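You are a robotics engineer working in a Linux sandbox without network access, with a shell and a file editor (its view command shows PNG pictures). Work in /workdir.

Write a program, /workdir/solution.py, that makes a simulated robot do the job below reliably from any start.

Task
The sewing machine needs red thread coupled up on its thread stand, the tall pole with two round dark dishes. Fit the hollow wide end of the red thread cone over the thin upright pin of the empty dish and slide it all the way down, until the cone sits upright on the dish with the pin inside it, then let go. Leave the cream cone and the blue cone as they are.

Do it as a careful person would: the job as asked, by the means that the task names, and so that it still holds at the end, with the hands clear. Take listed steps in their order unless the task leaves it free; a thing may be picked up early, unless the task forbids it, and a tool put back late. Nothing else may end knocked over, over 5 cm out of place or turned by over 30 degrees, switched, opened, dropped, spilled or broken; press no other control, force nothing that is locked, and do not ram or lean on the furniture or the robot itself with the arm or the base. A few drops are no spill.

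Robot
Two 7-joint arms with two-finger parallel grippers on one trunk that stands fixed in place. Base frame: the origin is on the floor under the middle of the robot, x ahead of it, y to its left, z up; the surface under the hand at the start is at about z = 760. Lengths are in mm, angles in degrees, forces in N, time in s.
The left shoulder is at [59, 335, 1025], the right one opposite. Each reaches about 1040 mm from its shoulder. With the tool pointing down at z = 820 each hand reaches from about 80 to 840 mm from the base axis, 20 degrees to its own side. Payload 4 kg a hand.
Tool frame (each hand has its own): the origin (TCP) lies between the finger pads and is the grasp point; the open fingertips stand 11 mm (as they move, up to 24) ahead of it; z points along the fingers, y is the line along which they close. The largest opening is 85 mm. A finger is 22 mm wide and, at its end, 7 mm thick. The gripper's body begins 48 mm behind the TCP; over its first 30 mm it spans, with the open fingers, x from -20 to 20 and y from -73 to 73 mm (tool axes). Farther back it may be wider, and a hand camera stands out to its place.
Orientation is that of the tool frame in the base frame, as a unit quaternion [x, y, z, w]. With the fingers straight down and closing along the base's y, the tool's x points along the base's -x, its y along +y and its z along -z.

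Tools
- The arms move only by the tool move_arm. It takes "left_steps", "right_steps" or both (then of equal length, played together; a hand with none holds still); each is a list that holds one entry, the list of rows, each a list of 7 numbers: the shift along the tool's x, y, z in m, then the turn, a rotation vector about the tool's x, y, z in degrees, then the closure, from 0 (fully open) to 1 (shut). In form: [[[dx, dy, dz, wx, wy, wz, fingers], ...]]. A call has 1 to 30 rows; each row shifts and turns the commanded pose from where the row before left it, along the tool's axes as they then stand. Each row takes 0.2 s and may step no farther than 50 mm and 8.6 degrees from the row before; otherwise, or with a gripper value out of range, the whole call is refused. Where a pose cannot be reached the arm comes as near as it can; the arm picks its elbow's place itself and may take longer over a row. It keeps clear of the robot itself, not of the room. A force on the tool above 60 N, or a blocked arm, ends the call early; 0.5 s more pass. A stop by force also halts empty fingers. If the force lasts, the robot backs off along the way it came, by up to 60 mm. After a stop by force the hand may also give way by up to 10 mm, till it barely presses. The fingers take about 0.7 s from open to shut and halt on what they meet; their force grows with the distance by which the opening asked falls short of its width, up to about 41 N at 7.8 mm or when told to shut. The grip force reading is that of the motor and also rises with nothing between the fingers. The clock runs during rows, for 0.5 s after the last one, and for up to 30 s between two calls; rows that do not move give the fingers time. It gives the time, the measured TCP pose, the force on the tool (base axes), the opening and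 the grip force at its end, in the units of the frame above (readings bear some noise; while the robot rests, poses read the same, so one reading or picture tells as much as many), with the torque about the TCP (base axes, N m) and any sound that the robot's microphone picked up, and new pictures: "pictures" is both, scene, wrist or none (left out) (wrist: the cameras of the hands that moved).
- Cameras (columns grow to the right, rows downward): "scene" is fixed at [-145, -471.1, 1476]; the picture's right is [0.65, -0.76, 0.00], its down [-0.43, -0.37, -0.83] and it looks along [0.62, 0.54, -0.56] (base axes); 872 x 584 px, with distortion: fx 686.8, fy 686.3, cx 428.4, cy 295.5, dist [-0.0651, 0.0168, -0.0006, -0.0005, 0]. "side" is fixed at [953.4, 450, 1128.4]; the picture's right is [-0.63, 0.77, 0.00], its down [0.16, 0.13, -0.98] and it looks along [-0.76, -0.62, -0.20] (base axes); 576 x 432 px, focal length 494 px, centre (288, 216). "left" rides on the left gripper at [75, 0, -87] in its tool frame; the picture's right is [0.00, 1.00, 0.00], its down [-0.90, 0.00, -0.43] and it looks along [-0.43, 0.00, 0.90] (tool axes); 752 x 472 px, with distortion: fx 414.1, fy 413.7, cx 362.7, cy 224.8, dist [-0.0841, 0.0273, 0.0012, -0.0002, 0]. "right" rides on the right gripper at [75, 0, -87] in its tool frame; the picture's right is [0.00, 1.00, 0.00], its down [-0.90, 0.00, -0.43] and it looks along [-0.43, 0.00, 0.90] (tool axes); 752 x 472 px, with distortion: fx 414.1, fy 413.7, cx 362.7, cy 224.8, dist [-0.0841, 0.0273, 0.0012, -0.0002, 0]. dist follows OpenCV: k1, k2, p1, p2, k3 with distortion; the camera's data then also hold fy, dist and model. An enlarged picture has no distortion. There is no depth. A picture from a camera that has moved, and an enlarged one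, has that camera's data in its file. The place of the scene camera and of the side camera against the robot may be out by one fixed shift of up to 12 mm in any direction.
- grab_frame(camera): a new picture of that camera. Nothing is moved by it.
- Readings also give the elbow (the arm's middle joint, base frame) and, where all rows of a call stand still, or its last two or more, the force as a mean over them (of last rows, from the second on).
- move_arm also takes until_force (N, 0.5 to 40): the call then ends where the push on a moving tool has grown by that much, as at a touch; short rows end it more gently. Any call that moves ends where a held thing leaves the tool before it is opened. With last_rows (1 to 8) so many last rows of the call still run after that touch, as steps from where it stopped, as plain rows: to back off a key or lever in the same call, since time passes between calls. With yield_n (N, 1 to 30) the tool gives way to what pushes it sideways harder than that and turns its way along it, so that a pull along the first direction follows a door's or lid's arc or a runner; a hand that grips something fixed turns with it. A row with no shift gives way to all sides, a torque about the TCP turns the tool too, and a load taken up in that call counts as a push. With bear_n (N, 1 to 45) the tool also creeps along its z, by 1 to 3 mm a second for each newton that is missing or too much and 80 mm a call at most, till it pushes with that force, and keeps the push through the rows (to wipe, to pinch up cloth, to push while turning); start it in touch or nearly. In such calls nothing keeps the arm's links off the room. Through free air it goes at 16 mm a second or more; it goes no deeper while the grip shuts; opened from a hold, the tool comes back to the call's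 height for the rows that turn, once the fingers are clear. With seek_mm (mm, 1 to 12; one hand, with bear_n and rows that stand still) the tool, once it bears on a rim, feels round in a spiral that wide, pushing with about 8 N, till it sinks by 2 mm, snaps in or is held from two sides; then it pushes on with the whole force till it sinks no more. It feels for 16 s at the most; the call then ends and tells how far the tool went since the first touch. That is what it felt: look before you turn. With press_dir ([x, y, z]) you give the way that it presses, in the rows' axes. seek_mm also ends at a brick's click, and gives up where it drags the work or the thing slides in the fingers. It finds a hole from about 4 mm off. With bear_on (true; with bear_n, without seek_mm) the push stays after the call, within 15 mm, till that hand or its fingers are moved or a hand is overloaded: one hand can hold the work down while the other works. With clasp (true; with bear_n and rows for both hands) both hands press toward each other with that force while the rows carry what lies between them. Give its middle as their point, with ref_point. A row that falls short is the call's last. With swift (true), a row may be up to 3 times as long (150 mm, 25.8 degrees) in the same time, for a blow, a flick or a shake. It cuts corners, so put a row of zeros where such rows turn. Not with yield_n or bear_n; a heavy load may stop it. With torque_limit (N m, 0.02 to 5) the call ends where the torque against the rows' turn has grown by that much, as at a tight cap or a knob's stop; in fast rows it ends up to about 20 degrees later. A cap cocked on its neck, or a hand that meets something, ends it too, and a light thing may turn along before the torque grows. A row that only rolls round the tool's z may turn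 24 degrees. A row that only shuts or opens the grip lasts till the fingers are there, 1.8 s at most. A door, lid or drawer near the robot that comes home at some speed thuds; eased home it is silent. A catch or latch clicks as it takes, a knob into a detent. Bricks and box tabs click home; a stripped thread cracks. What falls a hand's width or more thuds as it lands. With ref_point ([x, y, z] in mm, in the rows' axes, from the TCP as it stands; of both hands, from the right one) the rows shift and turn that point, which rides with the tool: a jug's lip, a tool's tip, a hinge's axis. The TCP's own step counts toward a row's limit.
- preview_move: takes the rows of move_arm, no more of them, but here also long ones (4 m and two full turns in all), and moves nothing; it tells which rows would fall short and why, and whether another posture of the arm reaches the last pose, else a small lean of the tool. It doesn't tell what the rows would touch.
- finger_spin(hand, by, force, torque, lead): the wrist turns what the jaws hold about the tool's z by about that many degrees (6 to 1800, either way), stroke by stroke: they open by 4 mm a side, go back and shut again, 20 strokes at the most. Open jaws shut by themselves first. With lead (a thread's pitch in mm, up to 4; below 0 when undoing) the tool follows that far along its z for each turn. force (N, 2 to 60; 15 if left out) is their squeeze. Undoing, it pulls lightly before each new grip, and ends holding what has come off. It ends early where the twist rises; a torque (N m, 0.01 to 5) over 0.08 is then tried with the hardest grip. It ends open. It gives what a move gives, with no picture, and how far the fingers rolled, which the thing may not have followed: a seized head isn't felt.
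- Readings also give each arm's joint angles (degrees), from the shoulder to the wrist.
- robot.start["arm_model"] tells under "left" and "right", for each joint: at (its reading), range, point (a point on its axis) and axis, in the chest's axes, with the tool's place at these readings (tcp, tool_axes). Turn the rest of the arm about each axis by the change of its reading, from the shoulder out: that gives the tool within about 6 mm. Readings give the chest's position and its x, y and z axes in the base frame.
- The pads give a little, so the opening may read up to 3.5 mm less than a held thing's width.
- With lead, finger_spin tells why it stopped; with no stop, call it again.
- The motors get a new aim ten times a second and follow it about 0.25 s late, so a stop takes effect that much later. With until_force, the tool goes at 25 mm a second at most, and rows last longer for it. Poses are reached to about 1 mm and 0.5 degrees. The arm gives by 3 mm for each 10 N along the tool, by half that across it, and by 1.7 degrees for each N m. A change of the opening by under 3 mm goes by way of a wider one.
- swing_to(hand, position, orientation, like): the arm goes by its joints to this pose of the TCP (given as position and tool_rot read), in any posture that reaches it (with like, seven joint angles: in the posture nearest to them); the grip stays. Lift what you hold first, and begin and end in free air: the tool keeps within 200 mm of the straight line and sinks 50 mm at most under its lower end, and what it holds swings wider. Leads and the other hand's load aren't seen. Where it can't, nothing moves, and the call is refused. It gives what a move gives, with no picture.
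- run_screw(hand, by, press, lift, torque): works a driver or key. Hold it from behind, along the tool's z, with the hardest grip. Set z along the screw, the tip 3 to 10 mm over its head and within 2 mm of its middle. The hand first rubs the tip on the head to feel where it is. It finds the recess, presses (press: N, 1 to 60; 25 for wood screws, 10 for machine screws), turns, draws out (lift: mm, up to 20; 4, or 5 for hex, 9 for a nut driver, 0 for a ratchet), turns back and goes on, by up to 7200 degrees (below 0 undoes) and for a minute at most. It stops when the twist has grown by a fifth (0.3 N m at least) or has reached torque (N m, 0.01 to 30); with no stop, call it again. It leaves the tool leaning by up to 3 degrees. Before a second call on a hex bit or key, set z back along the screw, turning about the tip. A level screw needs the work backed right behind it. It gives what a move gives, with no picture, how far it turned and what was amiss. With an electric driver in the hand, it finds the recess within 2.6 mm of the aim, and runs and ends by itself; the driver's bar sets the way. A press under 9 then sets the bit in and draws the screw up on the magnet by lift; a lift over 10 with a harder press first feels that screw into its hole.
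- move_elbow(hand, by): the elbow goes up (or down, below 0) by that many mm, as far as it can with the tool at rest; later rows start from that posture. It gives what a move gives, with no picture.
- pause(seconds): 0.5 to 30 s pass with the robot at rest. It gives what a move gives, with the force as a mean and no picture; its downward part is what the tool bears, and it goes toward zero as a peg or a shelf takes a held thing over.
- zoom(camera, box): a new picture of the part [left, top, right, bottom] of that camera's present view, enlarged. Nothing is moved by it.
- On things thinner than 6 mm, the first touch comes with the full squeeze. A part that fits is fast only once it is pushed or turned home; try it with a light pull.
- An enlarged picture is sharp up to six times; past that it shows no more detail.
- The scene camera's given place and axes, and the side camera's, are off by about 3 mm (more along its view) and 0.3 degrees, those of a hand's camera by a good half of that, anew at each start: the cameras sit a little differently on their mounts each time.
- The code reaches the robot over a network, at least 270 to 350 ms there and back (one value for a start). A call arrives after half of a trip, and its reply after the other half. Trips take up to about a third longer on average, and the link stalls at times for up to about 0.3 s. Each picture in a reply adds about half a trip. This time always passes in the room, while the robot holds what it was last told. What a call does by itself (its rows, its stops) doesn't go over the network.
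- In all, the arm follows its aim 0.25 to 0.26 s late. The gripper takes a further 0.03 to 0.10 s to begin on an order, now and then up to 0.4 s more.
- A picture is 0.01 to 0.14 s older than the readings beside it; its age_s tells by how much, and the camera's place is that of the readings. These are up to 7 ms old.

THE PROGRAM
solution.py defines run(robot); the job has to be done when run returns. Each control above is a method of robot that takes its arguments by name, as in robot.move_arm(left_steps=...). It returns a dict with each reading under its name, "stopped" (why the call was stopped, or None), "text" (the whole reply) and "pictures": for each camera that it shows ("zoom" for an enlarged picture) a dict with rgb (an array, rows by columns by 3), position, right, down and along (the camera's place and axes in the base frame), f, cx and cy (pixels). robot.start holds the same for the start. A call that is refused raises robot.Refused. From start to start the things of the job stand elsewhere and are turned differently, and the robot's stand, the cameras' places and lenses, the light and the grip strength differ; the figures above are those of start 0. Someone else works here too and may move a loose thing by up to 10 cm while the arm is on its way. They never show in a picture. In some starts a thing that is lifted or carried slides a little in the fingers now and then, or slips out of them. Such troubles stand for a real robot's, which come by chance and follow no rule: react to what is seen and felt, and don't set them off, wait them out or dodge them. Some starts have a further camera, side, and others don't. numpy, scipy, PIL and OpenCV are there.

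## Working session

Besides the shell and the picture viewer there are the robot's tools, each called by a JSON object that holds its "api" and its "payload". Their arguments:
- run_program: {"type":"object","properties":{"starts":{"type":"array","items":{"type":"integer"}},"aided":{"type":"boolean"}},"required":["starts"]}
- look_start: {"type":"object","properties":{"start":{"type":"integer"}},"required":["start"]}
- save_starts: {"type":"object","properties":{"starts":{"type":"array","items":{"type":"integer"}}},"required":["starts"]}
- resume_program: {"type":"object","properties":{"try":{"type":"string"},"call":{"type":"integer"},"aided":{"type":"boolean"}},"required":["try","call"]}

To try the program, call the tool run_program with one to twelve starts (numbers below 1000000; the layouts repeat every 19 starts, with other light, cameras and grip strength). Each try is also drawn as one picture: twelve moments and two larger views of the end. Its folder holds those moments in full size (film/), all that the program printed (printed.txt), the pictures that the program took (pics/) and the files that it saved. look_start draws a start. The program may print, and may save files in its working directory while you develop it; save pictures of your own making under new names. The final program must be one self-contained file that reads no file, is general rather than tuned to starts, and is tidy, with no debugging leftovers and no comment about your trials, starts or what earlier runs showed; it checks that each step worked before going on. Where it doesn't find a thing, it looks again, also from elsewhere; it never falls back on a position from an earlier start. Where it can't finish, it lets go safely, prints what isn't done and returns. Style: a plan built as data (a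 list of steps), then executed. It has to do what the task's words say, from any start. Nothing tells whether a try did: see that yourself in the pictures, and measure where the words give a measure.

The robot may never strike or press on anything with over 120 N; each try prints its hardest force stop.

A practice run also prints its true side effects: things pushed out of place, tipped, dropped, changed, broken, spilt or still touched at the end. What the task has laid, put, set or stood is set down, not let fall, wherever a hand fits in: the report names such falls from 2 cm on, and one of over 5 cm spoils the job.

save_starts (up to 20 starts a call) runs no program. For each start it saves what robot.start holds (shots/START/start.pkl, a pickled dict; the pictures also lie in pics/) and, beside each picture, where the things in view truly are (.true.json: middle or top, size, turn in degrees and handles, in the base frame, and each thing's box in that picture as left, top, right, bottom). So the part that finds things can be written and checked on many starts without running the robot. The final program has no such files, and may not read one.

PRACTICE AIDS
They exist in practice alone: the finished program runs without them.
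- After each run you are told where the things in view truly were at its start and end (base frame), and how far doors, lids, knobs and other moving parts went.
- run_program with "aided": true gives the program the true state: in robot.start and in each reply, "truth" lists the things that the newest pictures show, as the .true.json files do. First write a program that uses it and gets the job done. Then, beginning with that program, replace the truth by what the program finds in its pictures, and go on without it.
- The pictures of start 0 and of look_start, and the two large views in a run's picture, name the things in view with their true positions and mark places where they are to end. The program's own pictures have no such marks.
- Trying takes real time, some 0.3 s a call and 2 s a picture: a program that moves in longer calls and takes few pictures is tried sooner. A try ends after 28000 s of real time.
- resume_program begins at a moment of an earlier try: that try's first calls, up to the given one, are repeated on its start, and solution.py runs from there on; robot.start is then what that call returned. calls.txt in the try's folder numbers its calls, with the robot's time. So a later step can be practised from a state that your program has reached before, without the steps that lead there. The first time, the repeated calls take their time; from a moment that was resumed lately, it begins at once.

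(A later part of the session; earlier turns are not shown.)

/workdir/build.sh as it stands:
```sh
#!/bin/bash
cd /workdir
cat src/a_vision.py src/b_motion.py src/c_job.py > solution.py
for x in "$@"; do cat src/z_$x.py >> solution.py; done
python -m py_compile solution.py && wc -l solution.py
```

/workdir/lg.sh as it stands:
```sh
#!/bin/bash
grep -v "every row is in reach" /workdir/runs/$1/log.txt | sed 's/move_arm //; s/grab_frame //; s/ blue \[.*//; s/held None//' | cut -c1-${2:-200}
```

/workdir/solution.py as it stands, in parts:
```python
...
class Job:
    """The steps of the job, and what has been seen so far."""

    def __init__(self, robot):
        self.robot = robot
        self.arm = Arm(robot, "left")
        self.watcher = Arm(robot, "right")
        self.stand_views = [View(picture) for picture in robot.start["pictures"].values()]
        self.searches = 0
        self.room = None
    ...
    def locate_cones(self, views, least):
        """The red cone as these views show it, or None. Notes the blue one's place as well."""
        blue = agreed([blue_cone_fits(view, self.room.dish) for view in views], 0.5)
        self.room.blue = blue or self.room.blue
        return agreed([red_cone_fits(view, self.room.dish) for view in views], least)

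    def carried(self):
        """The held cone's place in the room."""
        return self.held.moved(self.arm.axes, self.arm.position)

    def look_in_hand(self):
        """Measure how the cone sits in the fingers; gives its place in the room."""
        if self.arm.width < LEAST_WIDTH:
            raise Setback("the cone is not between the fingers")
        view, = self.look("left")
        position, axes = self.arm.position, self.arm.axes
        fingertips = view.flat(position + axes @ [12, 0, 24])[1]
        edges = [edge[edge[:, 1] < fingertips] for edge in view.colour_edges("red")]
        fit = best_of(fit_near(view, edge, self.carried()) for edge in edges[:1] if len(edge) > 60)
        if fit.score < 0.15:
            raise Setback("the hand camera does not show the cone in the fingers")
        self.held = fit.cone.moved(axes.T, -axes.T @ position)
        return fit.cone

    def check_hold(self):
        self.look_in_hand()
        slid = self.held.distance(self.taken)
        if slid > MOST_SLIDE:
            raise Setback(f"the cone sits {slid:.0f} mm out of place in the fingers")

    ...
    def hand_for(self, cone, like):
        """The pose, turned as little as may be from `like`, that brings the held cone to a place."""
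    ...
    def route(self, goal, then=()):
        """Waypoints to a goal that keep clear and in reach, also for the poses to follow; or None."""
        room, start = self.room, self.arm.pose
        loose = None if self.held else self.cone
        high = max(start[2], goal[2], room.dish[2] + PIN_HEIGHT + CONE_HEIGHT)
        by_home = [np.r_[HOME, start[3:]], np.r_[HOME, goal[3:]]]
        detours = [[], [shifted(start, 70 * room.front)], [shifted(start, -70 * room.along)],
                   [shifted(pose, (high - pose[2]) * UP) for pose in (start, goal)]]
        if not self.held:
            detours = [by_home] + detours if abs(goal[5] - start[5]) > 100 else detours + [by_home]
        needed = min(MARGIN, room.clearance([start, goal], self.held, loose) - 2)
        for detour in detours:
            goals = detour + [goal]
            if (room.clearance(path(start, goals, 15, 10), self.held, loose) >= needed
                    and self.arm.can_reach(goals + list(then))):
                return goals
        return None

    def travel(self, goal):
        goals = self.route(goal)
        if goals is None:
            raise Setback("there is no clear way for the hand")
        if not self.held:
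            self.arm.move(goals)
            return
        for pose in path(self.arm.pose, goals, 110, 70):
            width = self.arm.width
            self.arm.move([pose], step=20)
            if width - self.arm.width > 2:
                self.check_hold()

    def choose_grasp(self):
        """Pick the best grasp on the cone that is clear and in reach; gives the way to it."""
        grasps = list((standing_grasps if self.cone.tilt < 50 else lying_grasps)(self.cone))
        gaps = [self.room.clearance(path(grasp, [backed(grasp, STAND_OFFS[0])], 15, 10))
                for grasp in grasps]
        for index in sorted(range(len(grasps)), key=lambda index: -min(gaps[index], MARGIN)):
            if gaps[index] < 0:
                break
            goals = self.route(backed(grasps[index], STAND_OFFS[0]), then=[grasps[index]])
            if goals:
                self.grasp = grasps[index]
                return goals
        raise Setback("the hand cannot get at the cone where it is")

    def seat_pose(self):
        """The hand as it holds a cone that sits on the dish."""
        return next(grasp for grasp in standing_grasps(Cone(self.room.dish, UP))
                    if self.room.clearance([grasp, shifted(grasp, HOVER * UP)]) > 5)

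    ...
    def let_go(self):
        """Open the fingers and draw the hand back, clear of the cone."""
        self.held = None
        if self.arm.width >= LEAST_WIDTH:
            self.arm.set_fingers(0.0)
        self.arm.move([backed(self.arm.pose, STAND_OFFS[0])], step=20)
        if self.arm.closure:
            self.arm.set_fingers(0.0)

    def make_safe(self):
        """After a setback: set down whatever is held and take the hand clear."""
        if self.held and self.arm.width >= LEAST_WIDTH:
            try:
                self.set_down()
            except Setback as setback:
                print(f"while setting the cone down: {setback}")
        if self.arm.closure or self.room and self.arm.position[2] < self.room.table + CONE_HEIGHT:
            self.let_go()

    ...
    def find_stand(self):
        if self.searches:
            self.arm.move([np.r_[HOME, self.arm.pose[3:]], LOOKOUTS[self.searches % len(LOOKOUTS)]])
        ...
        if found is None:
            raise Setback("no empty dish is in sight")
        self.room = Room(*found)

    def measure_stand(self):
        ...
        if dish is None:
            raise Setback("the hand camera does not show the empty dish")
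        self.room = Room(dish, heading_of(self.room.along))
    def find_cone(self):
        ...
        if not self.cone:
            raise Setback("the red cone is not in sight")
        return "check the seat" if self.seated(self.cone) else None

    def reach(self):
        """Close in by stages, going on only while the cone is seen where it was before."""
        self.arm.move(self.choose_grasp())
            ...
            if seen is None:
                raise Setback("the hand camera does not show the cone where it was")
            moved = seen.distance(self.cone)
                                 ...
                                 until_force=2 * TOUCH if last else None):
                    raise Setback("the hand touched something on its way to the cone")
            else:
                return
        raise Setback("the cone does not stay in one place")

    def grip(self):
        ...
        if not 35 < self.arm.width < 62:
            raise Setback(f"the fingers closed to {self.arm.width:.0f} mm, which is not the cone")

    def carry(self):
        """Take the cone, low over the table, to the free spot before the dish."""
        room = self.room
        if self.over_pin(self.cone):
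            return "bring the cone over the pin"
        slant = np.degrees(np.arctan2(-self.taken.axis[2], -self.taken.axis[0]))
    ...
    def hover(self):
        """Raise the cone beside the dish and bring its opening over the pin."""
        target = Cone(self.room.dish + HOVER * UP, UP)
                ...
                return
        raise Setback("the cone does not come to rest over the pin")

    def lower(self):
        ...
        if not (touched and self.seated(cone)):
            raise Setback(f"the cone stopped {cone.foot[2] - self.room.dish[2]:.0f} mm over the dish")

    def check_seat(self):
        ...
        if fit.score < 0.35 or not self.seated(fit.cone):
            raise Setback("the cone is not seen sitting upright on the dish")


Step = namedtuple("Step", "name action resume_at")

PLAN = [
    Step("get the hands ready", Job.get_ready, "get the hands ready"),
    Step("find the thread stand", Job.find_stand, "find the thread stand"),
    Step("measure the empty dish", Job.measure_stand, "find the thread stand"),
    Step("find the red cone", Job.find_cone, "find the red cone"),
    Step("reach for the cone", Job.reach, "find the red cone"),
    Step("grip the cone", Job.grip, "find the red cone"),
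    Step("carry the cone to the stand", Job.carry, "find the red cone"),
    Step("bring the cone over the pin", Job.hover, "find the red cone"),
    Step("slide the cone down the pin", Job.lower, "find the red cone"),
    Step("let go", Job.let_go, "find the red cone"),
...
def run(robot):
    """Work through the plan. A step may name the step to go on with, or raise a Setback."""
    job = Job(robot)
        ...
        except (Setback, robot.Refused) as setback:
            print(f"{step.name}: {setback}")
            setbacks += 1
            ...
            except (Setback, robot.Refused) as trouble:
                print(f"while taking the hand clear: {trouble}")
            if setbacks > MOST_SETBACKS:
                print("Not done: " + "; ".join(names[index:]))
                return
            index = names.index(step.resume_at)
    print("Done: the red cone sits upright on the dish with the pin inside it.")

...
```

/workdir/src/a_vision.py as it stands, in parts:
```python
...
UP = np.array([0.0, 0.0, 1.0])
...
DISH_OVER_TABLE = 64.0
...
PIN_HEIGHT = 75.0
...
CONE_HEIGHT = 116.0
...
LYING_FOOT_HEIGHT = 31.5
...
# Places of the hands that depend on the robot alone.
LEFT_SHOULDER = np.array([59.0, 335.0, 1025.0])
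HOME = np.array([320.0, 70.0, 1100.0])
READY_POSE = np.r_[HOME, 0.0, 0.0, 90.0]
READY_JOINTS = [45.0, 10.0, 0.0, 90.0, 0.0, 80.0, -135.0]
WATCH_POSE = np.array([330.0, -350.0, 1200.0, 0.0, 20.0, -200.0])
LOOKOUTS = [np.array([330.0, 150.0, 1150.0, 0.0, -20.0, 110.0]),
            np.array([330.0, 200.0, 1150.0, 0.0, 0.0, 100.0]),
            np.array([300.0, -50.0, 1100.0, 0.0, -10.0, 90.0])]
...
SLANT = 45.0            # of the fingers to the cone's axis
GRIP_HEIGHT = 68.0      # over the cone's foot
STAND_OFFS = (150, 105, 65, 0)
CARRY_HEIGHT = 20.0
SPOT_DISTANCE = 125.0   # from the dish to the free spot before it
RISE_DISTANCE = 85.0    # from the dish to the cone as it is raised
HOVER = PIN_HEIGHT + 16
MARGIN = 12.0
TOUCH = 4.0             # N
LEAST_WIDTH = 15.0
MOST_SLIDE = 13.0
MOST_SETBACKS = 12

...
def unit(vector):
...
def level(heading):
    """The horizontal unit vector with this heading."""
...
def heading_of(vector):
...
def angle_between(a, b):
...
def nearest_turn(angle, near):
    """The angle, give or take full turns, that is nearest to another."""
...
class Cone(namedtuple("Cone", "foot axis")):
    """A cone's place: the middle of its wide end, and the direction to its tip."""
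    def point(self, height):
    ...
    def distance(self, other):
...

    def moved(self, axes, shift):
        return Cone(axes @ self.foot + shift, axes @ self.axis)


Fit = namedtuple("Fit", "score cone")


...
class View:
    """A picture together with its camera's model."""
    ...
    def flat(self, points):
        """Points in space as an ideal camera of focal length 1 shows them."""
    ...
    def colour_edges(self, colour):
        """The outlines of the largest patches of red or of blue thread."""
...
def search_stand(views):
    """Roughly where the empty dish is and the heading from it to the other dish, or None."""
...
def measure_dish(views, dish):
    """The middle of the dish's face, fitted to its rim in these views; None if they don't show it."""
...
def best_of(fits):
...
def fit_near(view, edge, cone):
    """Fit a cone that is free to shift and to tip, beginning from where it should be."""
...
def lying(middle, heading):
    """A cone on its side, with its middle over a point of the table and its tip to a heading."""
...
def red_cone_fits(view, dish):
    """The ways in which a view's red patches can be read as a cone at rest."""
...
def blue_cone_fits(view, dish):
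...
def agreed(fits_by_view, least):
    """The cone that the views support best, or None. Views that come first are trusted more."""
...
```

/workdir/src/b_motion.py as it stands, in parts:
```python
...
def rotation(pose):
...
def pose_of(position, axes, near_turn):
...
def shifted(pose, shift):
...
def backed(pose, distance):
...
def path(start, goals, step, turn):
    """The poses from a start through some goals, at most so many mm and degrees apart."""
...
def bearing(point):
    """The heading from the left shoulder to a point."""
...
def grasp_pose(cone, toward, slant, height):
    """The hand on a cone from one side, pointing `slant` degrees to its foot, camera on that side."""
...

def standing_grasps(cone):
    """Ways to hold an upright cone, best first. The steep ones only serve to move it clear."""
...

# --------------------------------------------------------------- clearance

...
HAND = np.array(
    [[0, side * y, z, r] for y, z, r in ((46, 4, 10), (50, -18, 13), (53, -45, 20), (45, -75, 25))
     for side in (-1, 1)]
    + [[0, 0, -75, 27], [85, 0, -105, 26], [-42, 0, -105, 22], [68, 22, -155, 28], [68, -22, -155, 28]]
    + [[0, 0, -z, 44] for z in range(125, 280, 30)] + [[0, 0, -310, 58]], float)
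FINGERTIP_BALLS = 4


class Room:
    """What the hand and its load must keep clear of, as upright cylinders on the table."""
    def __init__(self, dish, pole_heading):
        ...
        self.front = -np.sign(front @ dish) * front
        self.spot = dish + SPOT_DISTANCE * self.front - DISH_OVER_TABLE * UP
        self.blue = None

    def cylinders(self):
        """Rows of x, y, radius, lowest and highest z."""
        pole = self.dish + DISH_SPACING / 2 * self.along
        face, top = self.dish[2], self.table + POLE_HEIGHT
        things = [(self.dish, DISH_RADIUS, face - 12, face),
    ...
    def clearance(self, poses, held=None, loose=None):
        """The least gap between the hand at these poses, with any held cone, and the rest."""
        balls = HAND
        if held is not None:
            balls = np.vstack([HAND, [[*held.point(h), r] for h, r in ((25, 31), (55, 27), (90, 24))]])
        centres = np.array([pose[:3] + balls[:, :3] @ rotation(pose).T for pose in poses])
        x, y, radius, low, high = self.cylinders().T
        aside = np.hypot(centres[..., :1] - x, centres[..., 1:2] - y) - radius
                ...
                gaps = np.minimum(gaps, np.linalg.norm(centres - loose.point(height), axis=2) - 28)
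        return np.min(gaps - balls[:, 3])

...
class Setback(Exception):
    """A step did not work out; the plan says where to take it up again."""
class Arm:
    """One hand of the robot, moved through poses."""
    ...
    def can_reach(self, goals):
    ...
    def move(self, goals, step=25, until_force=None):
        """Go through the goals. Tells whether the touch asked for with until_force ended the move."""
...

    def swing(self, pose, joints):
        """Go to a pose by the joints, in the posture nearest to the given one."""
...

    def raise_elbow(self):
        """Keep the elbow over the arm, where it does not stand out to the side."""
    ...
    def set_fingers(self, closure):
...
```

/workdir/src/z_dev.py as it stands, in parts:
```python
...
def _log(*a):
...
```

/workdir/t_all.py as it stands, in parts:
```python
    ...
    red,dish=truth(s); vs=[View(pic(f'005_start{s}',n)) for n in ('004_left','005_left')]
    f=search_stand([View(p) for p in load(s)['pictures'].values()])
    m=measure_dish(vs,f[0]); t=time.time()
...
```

```bash
cd /workdir && cp -r src src_v1 && python - <<'EOF'
import re
def sub(path, old, new):
    s = open(path).read()
    assert s.count(old) == 1, (path, old, s.count(old))
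    open(path, 'w').write(s.replace(old, new))

A, B, C = 'src/a_vision.py', 'src/b_motion.py', 'src/c_job.py'
sub(A, '''LEFT_SHOULDER = np.array([59.0, 335.0, 1025.0])
HOME = np.array([320.0, 70.0, 1100.0])
READY_POSE = np.r_[HOME, 0.0, 0.0, 90.0]
READY_JOINTS = [45.0, 10.0, 0.0, 90.0, 0.0, 80.0, -135.0]
''', '''LEFT_SHOULDER = np.array([59.0, 335.0, 1025.0])
UPPER_ARM, FOREARM, WRIST = 421.0, 314.0, 310.0
HOME = np.array([320.0, 70.0, 1100.0])
HOME_JOINTS = [45.0, 10.0, 0.0, 90.0, 0.0, 80.0]
MIDDLE_TURN = -45.0     # of the hand at home, with its last joint at zero
''')
sub(A, '''SPOT_DISTANCE = 125.0   # from the dish to the free spot before it
''', '''SPOT_DISTANCE = 125.0   # from the dish to the free spot before it
OPEN_DISTANCE = 180.0   # from the dish to where there is room to stand the cone up
''')
sub(A, 'MOST_SETBACKS = 12', 'MOST_RETRIES = 30')
sub(A, '''    def moved(self, axes, shift):
        return Cone(axes @ self.foot + shift, axes @ self.axis)
''', '''    def moved(self, axes, shift):
        return Cone(axes @ self.foot + shift, axes @ self.axis)

    def seen_from(self, axes, origin):
        return self.moved(axes.T, -axes.T @ origin)
''')

s = open(B).read()
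a, b = s.index('def standing_grasps'), s.index('# --------------------------------------------------------------- clearance')
s = s[:a] + '''def hand_for(held, cone, like):
    """The pose, turned as little as may be from `like`, that brings a held cone to a place."""
    axes = rotation(like)
    axis = axes @ held.axis
    about = np.cross(axis, cone.axis)
    about *= np.radians(angle_between(axis, cone.axis)) / (np.linalg.norm(about) + 1e-9)
    axes = Rotation.from_rotvec(about).as_matrix() @ axes
    return pose_of(cone.foot - axes @ held.foot, axes, like[5])


def raising(cone):
    """The places through which a fallen cone is tipped up onto its foot, just over the table."""
    along = level(heading_of(cone.axis))
    for share in np.linspace(0, 1, 4):
        tilt = np.radians((1 - share) * cone.tilt)
        rise = 12 + LYING_FOOT_HEIGHT * (np.sin(tilt) - np.sin(np.radians(cone.tilt)))
        yield Cone(cone.foot + 40 * share * along + rise * UP, np.sin(tilt) * along + np.cos(tilt) * UP)


# A way to take the cone, and what it is good for: to "seat" the cone, to "raise" it
# onto its foot, or only to "shift" it to where one of the others can be used.
Grasp = namedtuple("Grasp", "pose use")


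def standing_grasps(cone):
    """Ways to take an upright cone, best first."""
    for slant, height, use in ((SLANT, GRIP_HEIGHT, "seat"), (60, 78, "shift"), (80, 80, "shift")):
        for offset in (-45, -58, -32, -72, -20, -90, 0, 20, 40):
            pose = grasp_pose(cone, level(bearing(cone.foot) + offset), slant, height)
            pose[5] = nearest_turn(pose[5], bearing(cone.foot) + 135)
            yield Grasp(pose, use)


def fallen_grasps(cone):
    """Ways to take a cone that lies or leans, best first."""
    ways = [(SLANT, GRIP_HEIGHT, 1, "raise")]
    ways += [(slant, 55, side, "shift") for slant in (0, 20, -20, 35, -35) for side in (1, -1)]
    for slant, height, side, use in ways:
        turned = Cone(cone.point(height) - side * height * cone.axis, side * cone.axis)
        pose = shifted(grasp_pose(turned, -UP, slant, height), 6 * UP)
        pose[5] = nearest_turn(pose[5], MIDDLE_TURN)
        yield Grasp(pose, use)


''' + s[b:]
open(B, 'w').write(s)
sub(B, '''    + [[0, 0, -z, 44] for z in range(125, 280, 30)] + [[0, 0, -310, 58]], float)
FINGERTIP_BALLS = 4
''', '''    + [[0, 0, -z, 44] for z in range(125, 280, 30)] + [[0, 0, -WRIST, 58]], float)
FINGERTIP_BALLS = 4


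def arm_balls(pose, held):
    """The hand, the forearm (with the elbow up) and any held cone as balls in the room."""
    balls = HAND
    if held is not None:
        balls = np.vstack([HAND, [[*held.point(h), r] for h, r in ((25, 31), (55, 27), (90, 24))]])
    centres = pose[:3] + balls[:, :3] @ rotation(pose).T
    wrist = centres[len(HAND) - 1]
    span, out = np.linalg.norm(wrist - LEFT_SHOULDER), unit(wrist - LEFT_SHOULDER)
    along = min((span ** 2 + UPPER_ARM ** 2 - FOREARM ** 2) / (2 * span), UPPER_ARM)
    elbow = LEFT_SHOULDER + along * out + np.sqrt(UPPER_ARM ** 2 - along ** 2) * unit(UP - out[2] * out)
    forearm = np.c_[np.linspace(wrist, elbow, 6)[1:], np.full(5, 55)]
    return np.vstack([np.c_[centres, balls[:, 3]], forearm])
''')
sub(B, '''        self.spot = dish + SPOT_DISTANCE * self.front - DISH_OVER_TABLE * UP
        self.blue = None
''', '''        self.blue = None

    def before_dish(self, distance, height):
        """A point before the empty dish, at a height over the table."""
        return self.dish + distance * self.front + (height - DISH_OVER_TABLE) * UP
''')
sub(B, '''        """The least gap between the hand at these poses, with any held cone, and the rest."""
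        balls = HAND
        if held is not None:
            balls = np.vstack([HAND, [[*held.point(h), r] for h, r in ((25, 31), (55, 27), (90, 24))]])
        centres = np.array([pose[:3] + balls[:, :3] @ rotation(pose).T for pose in poses])
''', '''        """The least gap between the arm at these poses, with any held cone, and the rest."""
        balls = np.array([arm_balls(pose, held) for pose in poses])
        centres = balls[..., :3]
''')
sub(B, 'return np.min(gaps - balls[:, 3])', 'return np.min(gaps - balls[..., 3])')
s = open(B).read()
a, b = s.index('    def swing(self'), s.index('    def raise_elbow')
s = s[:a] + '''    def turn_at_home(self, turn):
        """Turn the hand by its last joint, with the rest of the arm in its home posture."""
        pose = np.r_[HOME, 0, 0, np.clip(turn, MIDDLE_TURN - 160, MIDDLE_TURN + 160)]
        self.reply = self.robot.swing_to(
            hand=self.side, position=HOME.tolist(), like=HOME_JOINTS + [float(MIDDLE_TURN - pose[5])],
            orientation=Rotation.from_matrix(rotation(pose)).as_quat().tolist())
        self.turn = pose[5]
        if self.reply["stopped"]:
            raise Setback(f"the {self.side} arm {self.reply['stopped']}")

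''' + s[b:]
open(B, 'w').write(s)
EOF
cat > src/c_job.py <<'EOF'


# --------------------------------------------------------------------- job

class Job:
    """The steps of the job, and what has been seen so far."""

    def __init__(self, robot):
        self.robot = robot
        self.arm = Arm(robot, "left")
        self.watcher = Arm(robot, "right")
        self.stand_views = [View(picture) for picture in robot.start["pictures"].values()]
        self.searches = 0
        self.room = None
        self.cone = None        # the red cone where it was last seen at rest
        self.grasp = None       # how the hand takes it
        self.held = None        # the red cone in the tool frame, while it is held
        self.taken = None       # the same, as it was meant to be taken

    # Looking

    def look(self, *cameras):
        views = []
        for camera in cameras:
            try:
                views.append(View(self.robot.grab_frame(camera=camera)["pictures"][camera]))
            except self.robot.Refused:
                continue
        return views

    def locate_cones(self, views, least):
        """The red cone as these views show it, or None. Notes the blue one's place as well."""
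        blue = agreed([blue_cone_fits(view, self.room.dish) for view in views], 0.5)
        self.room.blue = blue or self.room.blue
        return agreed([red_cone_fits(view, self.room.dish) for view in views], least)

    def carried(self):
        """The held cone's place in the room."""
        return self.held.moved(self.arm.axes, self.arm.position)

    def look_in_hand(self):
        """Measure how the cone sits in the fingers; gives its place in the room."""
        if self.arm.width < LEAST_WIDTH:
            raise Setback("the cone is not between the fingers")
        view, = self.look("left")
        position, axes = self.arm.position, self.arm.axes
        fingertips = view.flat(position + axes @ [12, 0, 24])[1]
        edges = [edge[edge[:, 1] < fingertips] for edge in view.colour_edges("red")]
        fit = best_of(fit_near(view, edge, self.carried()) for edge in edges[:1] if len(edge) > 60)
        if fit.score < 0.15:
            raise Setback("the hand camera does not show the cone in the fingers")
        self.held = fit.cone.seen_from(axes, position)
        return fit.cone

    def check_hold(self):
        self.look_in_hand()
        slid = self.held.distance(self.taken)
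        if slid > MOST_SLIDE:
            raise Setback(f"the cone sits {slid:.0f} mm out of place in the fingers")

    def over_pin(self, cone):
        return cone.tilt < 25 and np.linalg.norm((cone.foot - self.room.dish)[:2]) < 20

    def seated(self, cone):
        return self.over_pin(cone) and cone.tilt < 7 and abs(cone.foot[2] - self.room.dish[2]) < 7

    # Moving

    def route(self, goal, then=()):
        """Waypoints to a goal that keep clear and in reach, also for the poses to follow; or None."""
        room, start = self.room, self.arm.pose
        loose = None if self.held else self.cone
        high = max(start[2], goal[2], room.dish[2] + PIN_HEIGHT + CONE_HEIGHT)
        detours = [[], [shifted(start, 70 * room.front)], [shifted(start, -70 * room.along)],
                   [shifted(pose, (high - pose[2]) * UP) for pose in (start, goal)]]
        if not self.held:
            detours.append([np.r_[HOME, pose[3:]] for pose in (start, goal)])
        needed = min(MARGIN, room.clearance([start, goal], self.held, loose) - 2)
        for detour in detours:
            goals = detour + [goal]
            if (room.clearance(path(start, goals, 15, 10), self.held, loose) >= needed
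                    and self.arm.can_reach(goals + list(then))):
                return goals
        return None

    def clear_route(self, goal):
        goals = self.route(goal)
        if goals is None:
            raise Setback("there is no clear way for the hand")
        return goals

    def face(self, turn):
        """Make any large turn of the empty hand at home, so that the elbow keeps its place."""
        if abs(turn - self.arm.pose[5]) > 100:
            self.arm.move(self.clear_route(np.r_[HOME, 0, 0, self.arm.pose[5]]))
            self.arm.turn_at_home(turn)

    def travel(self, goal):
        self.face(goal[5])
        self.arm.move(self.clear_route(goal))

    def approach(self):
        """Pick the best grasp on the cone that is clear and in reach, and go to stand off from it."""
        options = []
        for grasp in (standing_grasps if self.cone.tilt < FALLEN else fallen_grasps)(self.cone):
            poses, gap = [grasp.pose], MARGIN
            if grasp.use == "raise":
                held = self.cone.seen_from(rotation(grasp.pose), grasp.pose[:3])
                poses += [hand_for(held, place, grasp.pose) for place in raising(self.cone)]
                gap = self.room.clearance(poses[2:], held)
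            ways_in = [backed(pose, back) for pose in poses for back in range(0, STAND_OFFS[0] + 1, 15)]
            options.append((min(gap, MARGIN, self.room.clearance(ways_in)), grasp, poses))
        for gap, grasp, poses in sorted(options, key=lambda option: -option[0]):
            if gap < 0:
                break
            self.face(grasp.pose[5])
            goals = self.route(backed(grasp.pose, STAND_OFFS[0]), then=poses)
            if goals:
                self.grasp = grasp
                self.arm.move(goals)
                self.arm.raise_elbow()
                return
        raise Setback("the hand cannot get at the cone where it is")

    def seat_pose(self):
        """The hand as it holds a cone that sits on the dish."""
        return next(pose for pose, _ in standing_grasps(Cone(self.room.dish, UP))
                    if self.room.clearance([pose, shifted(pose, HOVER * UP)]) > 5)

    def set_down(self):
        """Lower the held cone onto the table, or onto the dish if the pin is in it."""
        room, cone = self.room, self.carried()
        pinned = self.over_pin(cone) and cone.foot[2] < room.dish[2] + PIN_HEIGHT - 8
        above_stand = cone.foot[2] > room.dish[2] and np.linalg.norm((cone.foot - room.dish)[:2]) < 78
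        if not pinned and cone.tilt < FALLEN and (above_stand or cone.tilt > 5):
            feet = [cone.foot + 10 * UP]
            if above_stand:
                feet.append(room.before_dish(SPOT_DISTANCE, feet[0][2] - room.table))
            self.arm.move([hand_for(self.held, Cone(foot, UP), self.arm.pose) for foot in feet], step=15)
        drop = self.carried().foot[2] - room.table + 12
        self.arm.move([shifted(self.arm.pose, -max(drop, 12) * UP)], step=5, until_force=TOUCH)

    def let_go(self):
        """Open the fingers and draw the hand back, clear of the cone."""
        self.held = None
        if self.arm.width >= LEAST_WIDTH:
            self.arm.set_fingers(0.0)
        self.arm.move([backed(self.arm.pose, STAND_OFFS[0])], step=20)
        if self.arm.closure:
            self.arm.set_fingers(0.0)

    def make_safe(self):
        """After a setback: set down whatever is held and take the hand clear."""
        if self.held and self.arm.width >= LEAST_WIDTH:
            try:
                self.set_down()
            except Setback as setback:
                print(f"while setting the cone down: {setback}")
        if self.arm.closure or self.room and self.arm.position[2] < self.room.table + CONE_HEIGHT:
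            self.let_go()

    def stand_cone_up(self):
        for place in raising(self.cone):
            self.arm.move([hand_for(self.held, place, self.arm.pose)], step=10, until_force=2 * TOUCH)
            self.look_in_hand()

    def shift_cone(self):
        """Take the cone to open table; a fallen one is turned so that it can be stood up there."""
        spot = self.room.before_dish(OPEN_DISTANCE, CARRY_HEIGHT)
        pose, place = self.arm.pose, Cone(spot, UP)
        turn = bearing(spot) + 135
        if self.cone.tilt >= FALLEN:
            turn = min(turn, turn - 180, key=lambda turn: abs(turn - pose[5]))
            place = lying(spot, heading_of(self.cone.axis) + turn - pose[5])
        spin = Rotation.from_euler("z", turn - pose[5], degrees=True).as_matrix()
        goal = hand_for(self.held, place, pose_of(spot, spin @ self.arm.axes, turn))
        if not self.arm.move([shifted(pose, CARRY_HEIGHT * UP)], step=10, until_force=2 * TOUCH):
            self.arm.move(self.clear_route(goal), step=10, until_force=2 * TOUCH)

    # The steps of the plan

    def get_ready(self):
        self.watcher.move([WATCH_POSE], step=30)
        self.arm.move([np.r_[HOME, self.arm.pose[3:]]], step=30)
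        self.arm.turn_at_home(LOOKOUTS[-1][5])

    def find_stand(self):
        if self.searches:
            self.arm.move([np.r_[HOME, self.arm.pose[3:]], LOOKOUTS[self.searches % len(LOOKOUTS)]])
            self.stand_views = self.stand_views[-3:] + self.look("left", "right", "scene", "side")
        self.searches += 1
        found = search_stand(self.stand_views)
        if found is None:
            raise Setback("no empty dish is in sight")
        self.room = Room(*found)

    def measure_stand(self):
        seat, views = self.seat_pose(), []
        for back, rise in ((270, 30), (190, 20)):
            self.travel(shifted(backed(seat, back), (rise - GRIP_HEIGHT) * UP))
            views += self.look("left")
        dish = measure_dish(views, self.room.dish)
        if dish is None:
            raise Setback("the hand camera does not show the empty dish")
        self.room = Room(dish, heading_of(self.room.along))

    def find_cone(self):
        self.cone = self.locate_cones(self.look("left", "right", "scene"), 0.6)
        for lookout in LOOKOUTS:
            if self.cone:
                break
            self.travel(lookout)
            self.cone = self.locate_cones(self.look("left", "right", "scene", "side"), 0.4)
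        if not self.cone:
            raise Setback("the red cone is not in sight")
        return "check the seat" if self.seated(self.cone) else None

    def reach(self):
        """Close in by stages, going on only while the cone is seen where it was before."""
        self.approach()
        stage = 0
        for _ in range(20):
            seen = self.locate_cones(self.look("left"), 0.3)
            if seen is None:
                raise Setback("the hand camera does not show the cone where it was")
            moved = seen.distance(self.cone) > (7 if seen.tilt < FALLEN else 13)
            aim = shifted(self.grasp.pose, seen.point(GRIP_HEIGHT) - self.cone.point(GRIP_HEIGHT))
            self.cone, self.grasp = seen, self.grasp._replace(pose=aim)
            if moved:
                if stage:
                    self.arm.move([backed(self.arm.pose, STAND_OFFS[0] - STAND_OFFS[stage])])
                self.approach()
                stage = 0
            elif stage + 1 < len(STAND_OFFS):
                stage += 1
                last = stage + 1 == len(STAND_OFFS)
                if self.arm.move([backed(aim, STAND_OFFS[stage])], step=15,
                                 until_force=2 * TOUCH if last else None):
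                    raise Setback("the hand touched something on its way to the cone")
            else:
                return
        raise Setback("the cone does not stay in one place")

    def grip(self):
        pose = self.grasp.pose
        if np.linalg.norm(pose[:3] - self.arm.position) > 3:
            self.arm.move([pose], step=5, until_force=2 * TOUCH)
        self.arm.set_fingers(1.0)
        self.held = self.taken = self.cone.seen_from(rotation(pose), pose[:3])
        if not 35 < self.arm.width < 62:
            raise Setback(f"the fingers closed to {self.arm.width:.0f} mm, which is not the cone")

    def put_right(self):
        """A cone that has fallen or is hemmed in is first stood up or moved, and then taken anew."""
        if self.grasp.use == "seat":
            return None
        if self.grasp.use == "raise":
            self.stand_cone_up()
        else:
            self.shift_cone()
        self.set_down()
        self.let_go()
        return "find the red cone"

    def carry(self):
        """Take the cone, low over the table, to the free spot before the dish."""
        if self.over_pin(self.cone):
            return
        place = Cone(self.room.before_dish(SPOT_DISTANCE, CARRY_HEIGHT), UP)
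        goal = hand_for(self.held, place, next(standing_grasps(place)).pose)
        self.arm.move([shifted(self.arm.pose, CARRY_HEIGHT * UP)], step=10)
        self.check_hold()
        for pose in path(self.arm.pose, self.clear_route(goal), 110, 70):
            width = self.arm.width
            self.arm.move([pose], step=20)
            if width - self.arm.width > 2:
                self.check_hold()
        self.check_hold()

    def hover(self):
        """Raise the cone beside the dish and bring its opening over the pin."""
        target = Cone(self.room.dish + HOVER * UP, UP)
        if not self.over_pin(self.carried()):
            beside = Cone(target.foot + RISE_DISTANCE * self.room.front, UP)
            self.arm.move([hand_for(self.held, beside, self.seat_pose())], step=20)
            self.check_hold()
        for _ in range(4):
            self.arm.move([hand_for(self.held, target, self.seat_pose())], step=15)
            if np.linalg.norm(self.look_in_hand().foot - target.foot) < 4:
                return
        raise Setback("the cone does not come to rest over the pin")

    def lower(self):
        below = Cone(self.room.dish - 12 * UP, UP)
        touched = self.arm.move([hand_for(self.held, below, self.arm.pose)], step=5, until_force=TOUCH)
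        cone = self.look_in_hand()
        if not (touched and self.seated(cone)):
            raise Setback(f"the cone stopped {cone.foot[2] - self.room.dish[2]:.0f} mm over the dish")

    def check_seat(self):
        self.cone = Cone(self.room.dish, UP)
        self.travel(backed(self.seat_pose(), STAND_OFFS[0]))
        view, = self.look("left")
        fit = best_of(fit_near(view, edge, self.cone) for edge in view.colour_edges("red"))
        if fit.score < 0.35 or not self.seated(fit.cone):
            raise Setback("the cone is not seen sitting upright on the dish")


Step = namedtuple("Step", "name action resume_at")

PLAN = [
    Step("get the hands ready", Job.get_ready, "get the hands ready"),
    Step("find the thread stand", Job.find_stand, "find the thread stand"),
    Step("measure the empty dish", Job.measure_stand, "find the thread stand"),
    Step("find the red cone", Job.find_cone, "find the red cone"),
    Step("reach for the cone", Job.reach, "find the red cone"),
    Step("grip the cone", Job.grip, "find the red cone"),
    Step("put the cone right", Job.put_right, "find the red cone"),
    Step("carry the cone to the stand", Job.carry, "find the red cone"),
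    Step("bring the cone over the pin", Job.hover, "find the red cone"),
    Step("slide the cone down the pin", Job.lower, "find the red cone"),
    Step("let go", Job.let_go, "find the red cone"),
    Step("check the seat", Job.check_seat, "find the red cone"),
]


def run(robot):
    """Work through the plan. A step may name the step to go on with, or raise a Setback."""
    job = Job(robot)
    names = [step.name for step in PLAN]
    index = retries = 0
    while index < len(PLAN):
        step = PLAN[index]
        try:
            jump = step.action(job)
        except (Setback, robot.Refused) as setback:
            print(f"{step.name}: {setback}")
            jump = step.resume_at
            try:
                job.make_safe()
            except (Setback, robot.Refused) as trouble:
                print(f"while taking the hand clear: {trouble}")
        following = names.index(jump) if jump else index + 1
        retries += following <= index
        index = following
        if retries > MOST_RETRIES:
            print("Not done: " + "; ".join(names[index:]))
            return
    print("Done: the red cone sits upright on the dish with the pin inside it.")
EOF
sed -i 's/^LEAST_WIDTH = 15.0/FALLEN = 40.0           # a cone that tilts by this much does not count as standing\nLEAST_WIDTH = 15.0/' src/a_vision.py
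cat > src/z_drop.py <<'EOF'


# ---- development only: drop the cone once on its way over the dish, to practise recovery
_hover = Job.hover
def _drop(self):
    if getattr(self, 'dropped', False): return _hover(self)
    self.dropped = True
    rng = np.random.default_rng(int(abs(self.robot.start['left_position'][0] * 10 + self.robot.start['left_position'][1] * 70)))
    off = rng.uniform(18, 66)
    _log('   DROP at', off)
    top = self.room.dish + HOVER * UP
    for d in (RISE_DISTANCE, off):
        self.arm.move([hand_for(self.held, Cone(top + d * self.room.front, UP), self.seat_pose())], step=20)
    self.robot.move_arm(left_steps=[[[0] * 6 + [0.33]] * 8])
    self.arm.set_fingers(1.0)
    raise Setback('dropped on purpose')
PLAN[[s.name for s in PLAN].index("bring the cone over the pin")] = Step("bring the cone over the pin", _drop, "find the red cone")
EOF
./build.sh dev
```

```text
997 solution.py
```

{"api": "resume_program", "payload": {"try": "005_start0", "call": 18, "aided": true}}

```text
start 0: the program ran to its end; ended at 214 s after 99 calls; force stops 0; side effects: none; picture: runs/012_start0/film.png
truly, at the start (base frame, mm): thread cone middle [283.0, -139.0, 818.0], turned -78.0 degrees; right thread stand dish top [580.0, 110.0, 824.0], turned 90.0 degrees; thread cone middle [580.0, -10.0, 882.0], turned 90.0 degrees; thread cone middle [395.0, -300.0, 818.0], turned 90.0 degrees; flat screwdriver middle [638.0, 50.0, 772.0], turned 92.0 degrees; test swatch middle [560.0, -170.0, 760.0]; full bobbin middle [703.0, 150.0, 768.0], turned 90.0 degrees; empty bobbin middle [703.0, 118.0, 768.0], turned 90.0 degrees; pocket facing middle [565.0, -320.0, 760.0]; bobbin tray middle [720.0, 150.0, 768.0], turned 94.0 degrees
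truly, at the end (base frame, mm): thread cone middle [580.0, 109.0, 882.0], turned -15.0 degrees; right thread stand dish top [580.0, 110.0, 824.0], turned 90.0 degrees; thread cone middle [580.0, -10.0, 882.0], turned 90.0 degrees; full bobbin middle [703.0, 150.0, 768.0], turned 90.0 degrees; empty bobbin middle [703.0, 118.0, 768.0], turned 90.0 degrees; bobbin tray middle [720.0, 150.0, 768.0], turned 94.0 degrees; flat screwdriver middle [638.0, 50.0, 772.0], turned 92.0 degrees; empty bobbin middle [737.0, 182.0, 768.0], turned 90.0 degrees; full bobbin middle [737.0, 150.0, 768.0], turned 90.0 degrees; full bobbin middle [737.0, 118.0, 768.0], turned 90.0 degrees; marking chalk middle [838.0, 178.0, 763.0], turned 140.0 degrees; thread cone middle [395.0, -300.0, 818.0], turned 90.0 degrees; lint brush middle [856.0, 9.0, 764.0], turned 165.0 degrees; test swatch middle [560.0, -170.0, 760.0]
truly, parts that move: handwheel turns from 0 (shut) to 360 (open) degrees: 0 at the start, 0 to 0 on the way, 0 at the end
find the thread stand: no empty dish is in sight
Done: the red cone sits upright on the dish with the pin inside it.
```

```bash
cd /workdir && cat > ls.sh <<'EOF'
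#!/bin/bash
# short log
/workdir/lg.sh $1 ${2:-190} | grep -v "locate_cones\| reach left\|find_cone right\|find_cone scene\|set_fingers<let_go\|move<reach" | sed 's/stopped in row \([0-9]*\) (left hand): the force on.*/TOUCH/; s/clock: [0-9.]* //; s/look_in_hand<//'
EOF
chmod +x ls.sh; ./ls.sh 012_start0 | tail -n +12
```

```text
13 move<travel<measure_stand t=62.8 p=[527.4, 231.8, 977.3] w=85.2 F=[0.9, -0.2, 0.0] J=[5, 25, 28, 110, -64, 68, -53] el=[242, 322, 1403]
14 measure_stand left T[499.0, 18.0, 784.0]/96
15 find_cone left T[499.0, 18.0, 784.0]/96
19 move<face<approach<reach t=72.1 p=[317.5, 69.4, 1100.9] w=85.2 F=[0.2, 0.0, -0.4] J=[55, 7, 11, 89, -1, 84, -156] el=[95, 290, 1443]
20 swing_to turn_at_home<face<approach<reach t=85.4 p=[320.1, 70.2, 1099.6] w=85.2 F=[0.1, -0.6, -0.1] J=[41, 8, -4, 88, 1, 84, 91] el=[104, 297, 1443]
22 move<approach<reach t=88.6 p=[428.6, -33.6, 908.8] w=85.2 F=[0.1, 0.1, 0.2] J=[68, 45, 4, 81, 37, 74, 54] el=[177, 57, 1325]
23 move_elbow raise_elbow<approach<reach t=89.8 p=[428.6, -33.2, 908.8] w=85.2 F=[0.1, -0.1, 0.3] J=[68, 44, 4, 81, 38, 74, 54] el=[174, 60, 1323]
26 move<face<approach<reach t=94.8 p=[321.4, 69.1, 1101.3] w=85.2 F=[-0.8, 0.5, -0.9] J=[40, 8, -6, 88, 1, 84, 91] el=[106, 299, 1445]
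27 swing_to turn_at_home<face<approach<reach t=104.8 p=[319.9, 70.1, 1100.3] w=85.2 F=[0.2, 0.2, -0.2] J=[51, 7, 7, 89, -1, 84, -88] el=[98, 289, 1442]
29 move<approach<reach t=108.2 p=[428.9, -51.2, 902.2] w=85.2 F=[0.5, 0.0, -0.9] J=[71, 47, 8, 77, 34, 74, -124] el=[163, 41, 1314]
30 move_elbow raise_elbow<approach<reach t=109.4 p=[428.7, -51.1, 902.7] w=85.2 F=[-0.1, 0.7, -0.2] J=[71, 47, 8, 78, 34, 74, -124] el=[165, 41, 1314]
38 set_fingers<grip t=123.2 p=[501.3, 19.6, 792.8] w=52.4 F=[-0.3, -0.2, 0.7] J=[63, 54, 12, 87, 39, 54, -127] el=[221, 25, 1271]
39 move<shift_cone<put_right t=124.9 p=[500.7, 18.7, 813.0] w=52.4 F=[1.0, 0.4, -0.9] J=[63, 52, 11, 87, 39, 56, -126] el=[214, 35, 1284]
41 move<shift_cone<put_right t=130.5 p=[425.8, 84.3, 813.5] w=47.8 F=[-0.3, -0.8, 2.0] J=[57, 53, 12, 82, 16, 74, -142] el=[247, 53, 1277] TOUCH
42 move<set_down<put_right t=131.8 p=[425.9, 84.4, 813.5] w=47.8 F=[-0.2, 0.1, -0.1] J=[57, 53, 12, 82, 16, 73, -142] el=[246, 52, 1278] TOUCH
44 move<let_go<put_right t=135.9 p=[421.7, -4.3, 933.7] w=85.3 F=[-0.9, 0.0, 0.3] J=[61, 52, 13, 58, 14, 99, -138] el=[222, 44, 1283]
45 find_cone left T[425.0, 88.0, 784.0]/96
49 move<approach<reach t=142.0 p=[416.2, -36.0, 888.7] w=85.3 F=[-0.5, 0.5, 0.5] J=[65, 69, 15, 38, 17, 114, -139] el=[233, -26, 1171]
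50 move_elbow raise_elbow<approach<reach t=143.2 p=[416.3, -35.9, 888.5] w=85.3 F=[0.0, 1.2, -1.0] J=[65, 69, 15, 38, 17, 114, -139] el=[235, -25, 1171]
58 set_fingers<grip t=157.1 p=[423.3, 79.4, 791.5] w=50.0 F=[0.2, -0.1, -0.4] J=[62, 64, 15, 71, 19, 85, -145] el=[246, -4, 1204]
59 move<stand_cone_up<put_right t=158.4 p=[424.2, 78.3, 801.7] w=50.0 F=[-0.6, 0.1, -1.8] J=[62, 64, 15, 71, 19, 86, -145] el=[244, -1, 1211]
60 stand_cone_up<put_right left T[425.0, 88.0, 794.0]/96
       look_in_hand -> [423.7  87.3 796.5] tilt 95.4 hd -93 held [42.4 -1.6 51.5] off 1.9
61 move<stand_cone_up<put_right t=161.3 p=[423.9, 75.6, 834.9] w=50.0 F=[0.0, -0.2, -2.3] J=[50, 41, 9, 93, 11, 59, -137] el=[240, 118, 1342]
62 stand_cone_up<put_right left T[425.0, 80.0, 823.0]/65
       look_in_hand -> [423.5  81.  825.6] tilt 64.4 hd -93 held [42.9 -1.4 51.7] off 1.4
63 move<stand_cone_up<put_right t=163.8 p=[424.1, 90.2, 848.8] w=50.0 F=[-0.4, -1.0, -1.8] J=[16, 30, -12, 111, -10, 35, -105] el=[263, 276, 1392]
64 stand_cone_up<put_right left T[425.0, 88.0, 837.0]/32
       look_in_hand -> [423.7  89.5 837.6] tilt 32.1 hd -93 held [42.8 -1.  52.1] off 1.2
65 move<stand_cone_up<put_right t=166.3 p=[426.4, 112.0, 838.7] w=50.0 F=[0.6, -0.2, -0.7] J=[-31, 50, -46, 119, -31, 24, -60] el=[332, 503, 1297]
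66 stand_cone_up<put_right left T[426.0, 103.0, 830.0]/0
       look_in_hand -> [424.8 105.8 829.6] tilt 1.0 hd 101 held [42.7 -1.9 52.3] off 2.0
67 move<set_down<put_right t=168.7 p=[425.6, 112.9, 826.5] w=50.0 F=[-0.9, 1.1, 1.0] J=[-31, 52, -45, 120, -31, 23, -59] el=[338, 503, 1286] TOUCH
69 move<let_go<put_right t=172.7 p=[431.1, 219.4, 933.3] w=85.0 F=[-0.1, -0.2, -0.5] J=[-46, 36, -43, 112, -27, 51, -61] el=[225, 509, 1370]
70 find_cone left T[426.0, 104.0, 818.0]/0
74 move<approach<reach t=177.7 p=[400.5, 208.2, 931.4] w=85.0 F=[-0.5, 0.9, -0.4] J=[-55, 29, -50, 127, -40, 37, -60] el=[172, 500, 1394]
75 move_elbow raise_elbow<approach<reach t=180.2 p=[400.2, 207.7, 931.3] w=85.0 F=[0.6, 0.7, 0.1] J=[-24, 21, -8, 128, -57, 52, -41] el=[196, 398, 1416]
83 set_fingers<grip t=192.2 p=[425.1, 105.8, 827.2] w=52.7 F=[-0.5, -0.2, -0.7] J=[-11, 40, -18, 131, -94, 32, -13] el=[322, 385, 1350]
84 move<carry t=193.6 p=[424.3, 106.0, 846.8] w=52.7 F=[0.3, -0.2, -0.7] J=[-11, 36, -18, 131, -89, 32, -20] el=[304, 384, 1363]
85 check_hold<carry left T[425.0, 104.0, 837.0]/0
       look_in_hand -> [423.3 106.4 837.5] tilt 0.5 hd 133 held [47.5 -0.7 47.6] off 1.6
87 move<carry t=195.8 p=[453.7, 109.2, 847.9] w=52.7 F=[-0.1, 0.7, -1.3] J=[-11, 37, -17, 127, -85, 33, -26] el=[308, 385, 1359]
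88 check_hold<carry left T[455.0, 108.0, 839.0]/0
       look_in_hand -> [452.9 109.8 839.2] tilt 0.9 hd 91 held [47.2 -0.4 47.2] off 2.0
89 move<hover t=198.7 p=[493.4, 108.1, 982.2] w=52.7 F=[0.2, 0.4, -0.3] J=[-5, 18, -11, 116, -62, 41, -69] el=[192, 348, 1422]
90 check_hold<hover left T[495.0, 107.0, 973.0]/1
       look_in_hand -> [492.5 109.4 973.6] tilt 0.6 hd 177 held [47.3 -0.2 46.8] off 2.6
91 move<hover t=201.4 p=[579.6, 109.0, 981.2] w=52.0 F=[0.2, 0.3, -1.5] J=[-3, 28, -8, 100, -55, 46, -77] el=[254, 346, 1396]
92 hover left T[580.0, 109.0, 971.0]/1
       look_in_hand -> [577.8 111.3 972. ] tilt 0.5 hd 173 held [48.6 -0.  46.6] off 3.9
93 move<lower t=207.0 p=[580.8, 109.6, 892.3] w=52.0 F=[0.1, 0.5, -0.7] J=[-6, 37, -12, 105, -64, 36, -62] el=[316, 363, 1358] TOUCH
94 lower left T[581.0, 109.0, 882.0]/1
       look_in_hand -> [578.8 111.6 882.9] tilt 0.7 hd -127 held [48.7  0.4 46.6] off 3.6
96 move<let_go t=211.7 p=[542.4, 205.9, 1003.2] w=84.9 F=[-0.2, 0.3, -0.3] J=[-15, 23, -5, 104, -52, 57, -71] el=[217, 374, 1415]
98 move<travel<check_seat t=213.1 p=[539.8, 209.1, 997.4] w=84.9 F=[-0.8, 0.3, 0.5] J=[-16, 23, -6, 106, -53, 56, -68] el=[213, 378, 1409]
99 check_seat left T[580.0, 109.0, 882.0]/0
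```

View /workdir/runs/012_start0/film.png

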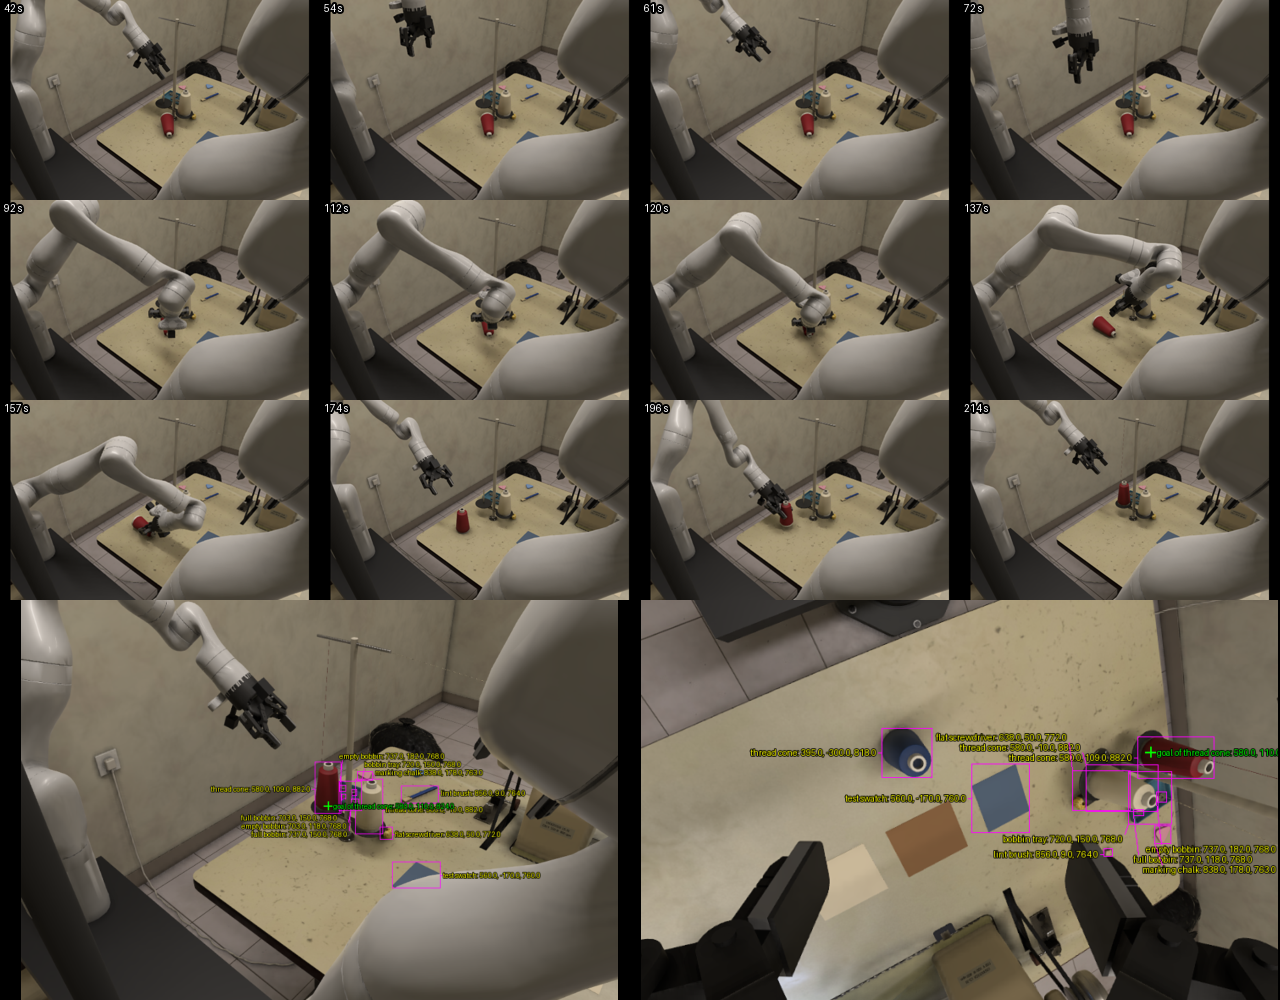

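```bash
cd /workdir && ./build.sh dev drop
```

```text
1014 solution.py
```

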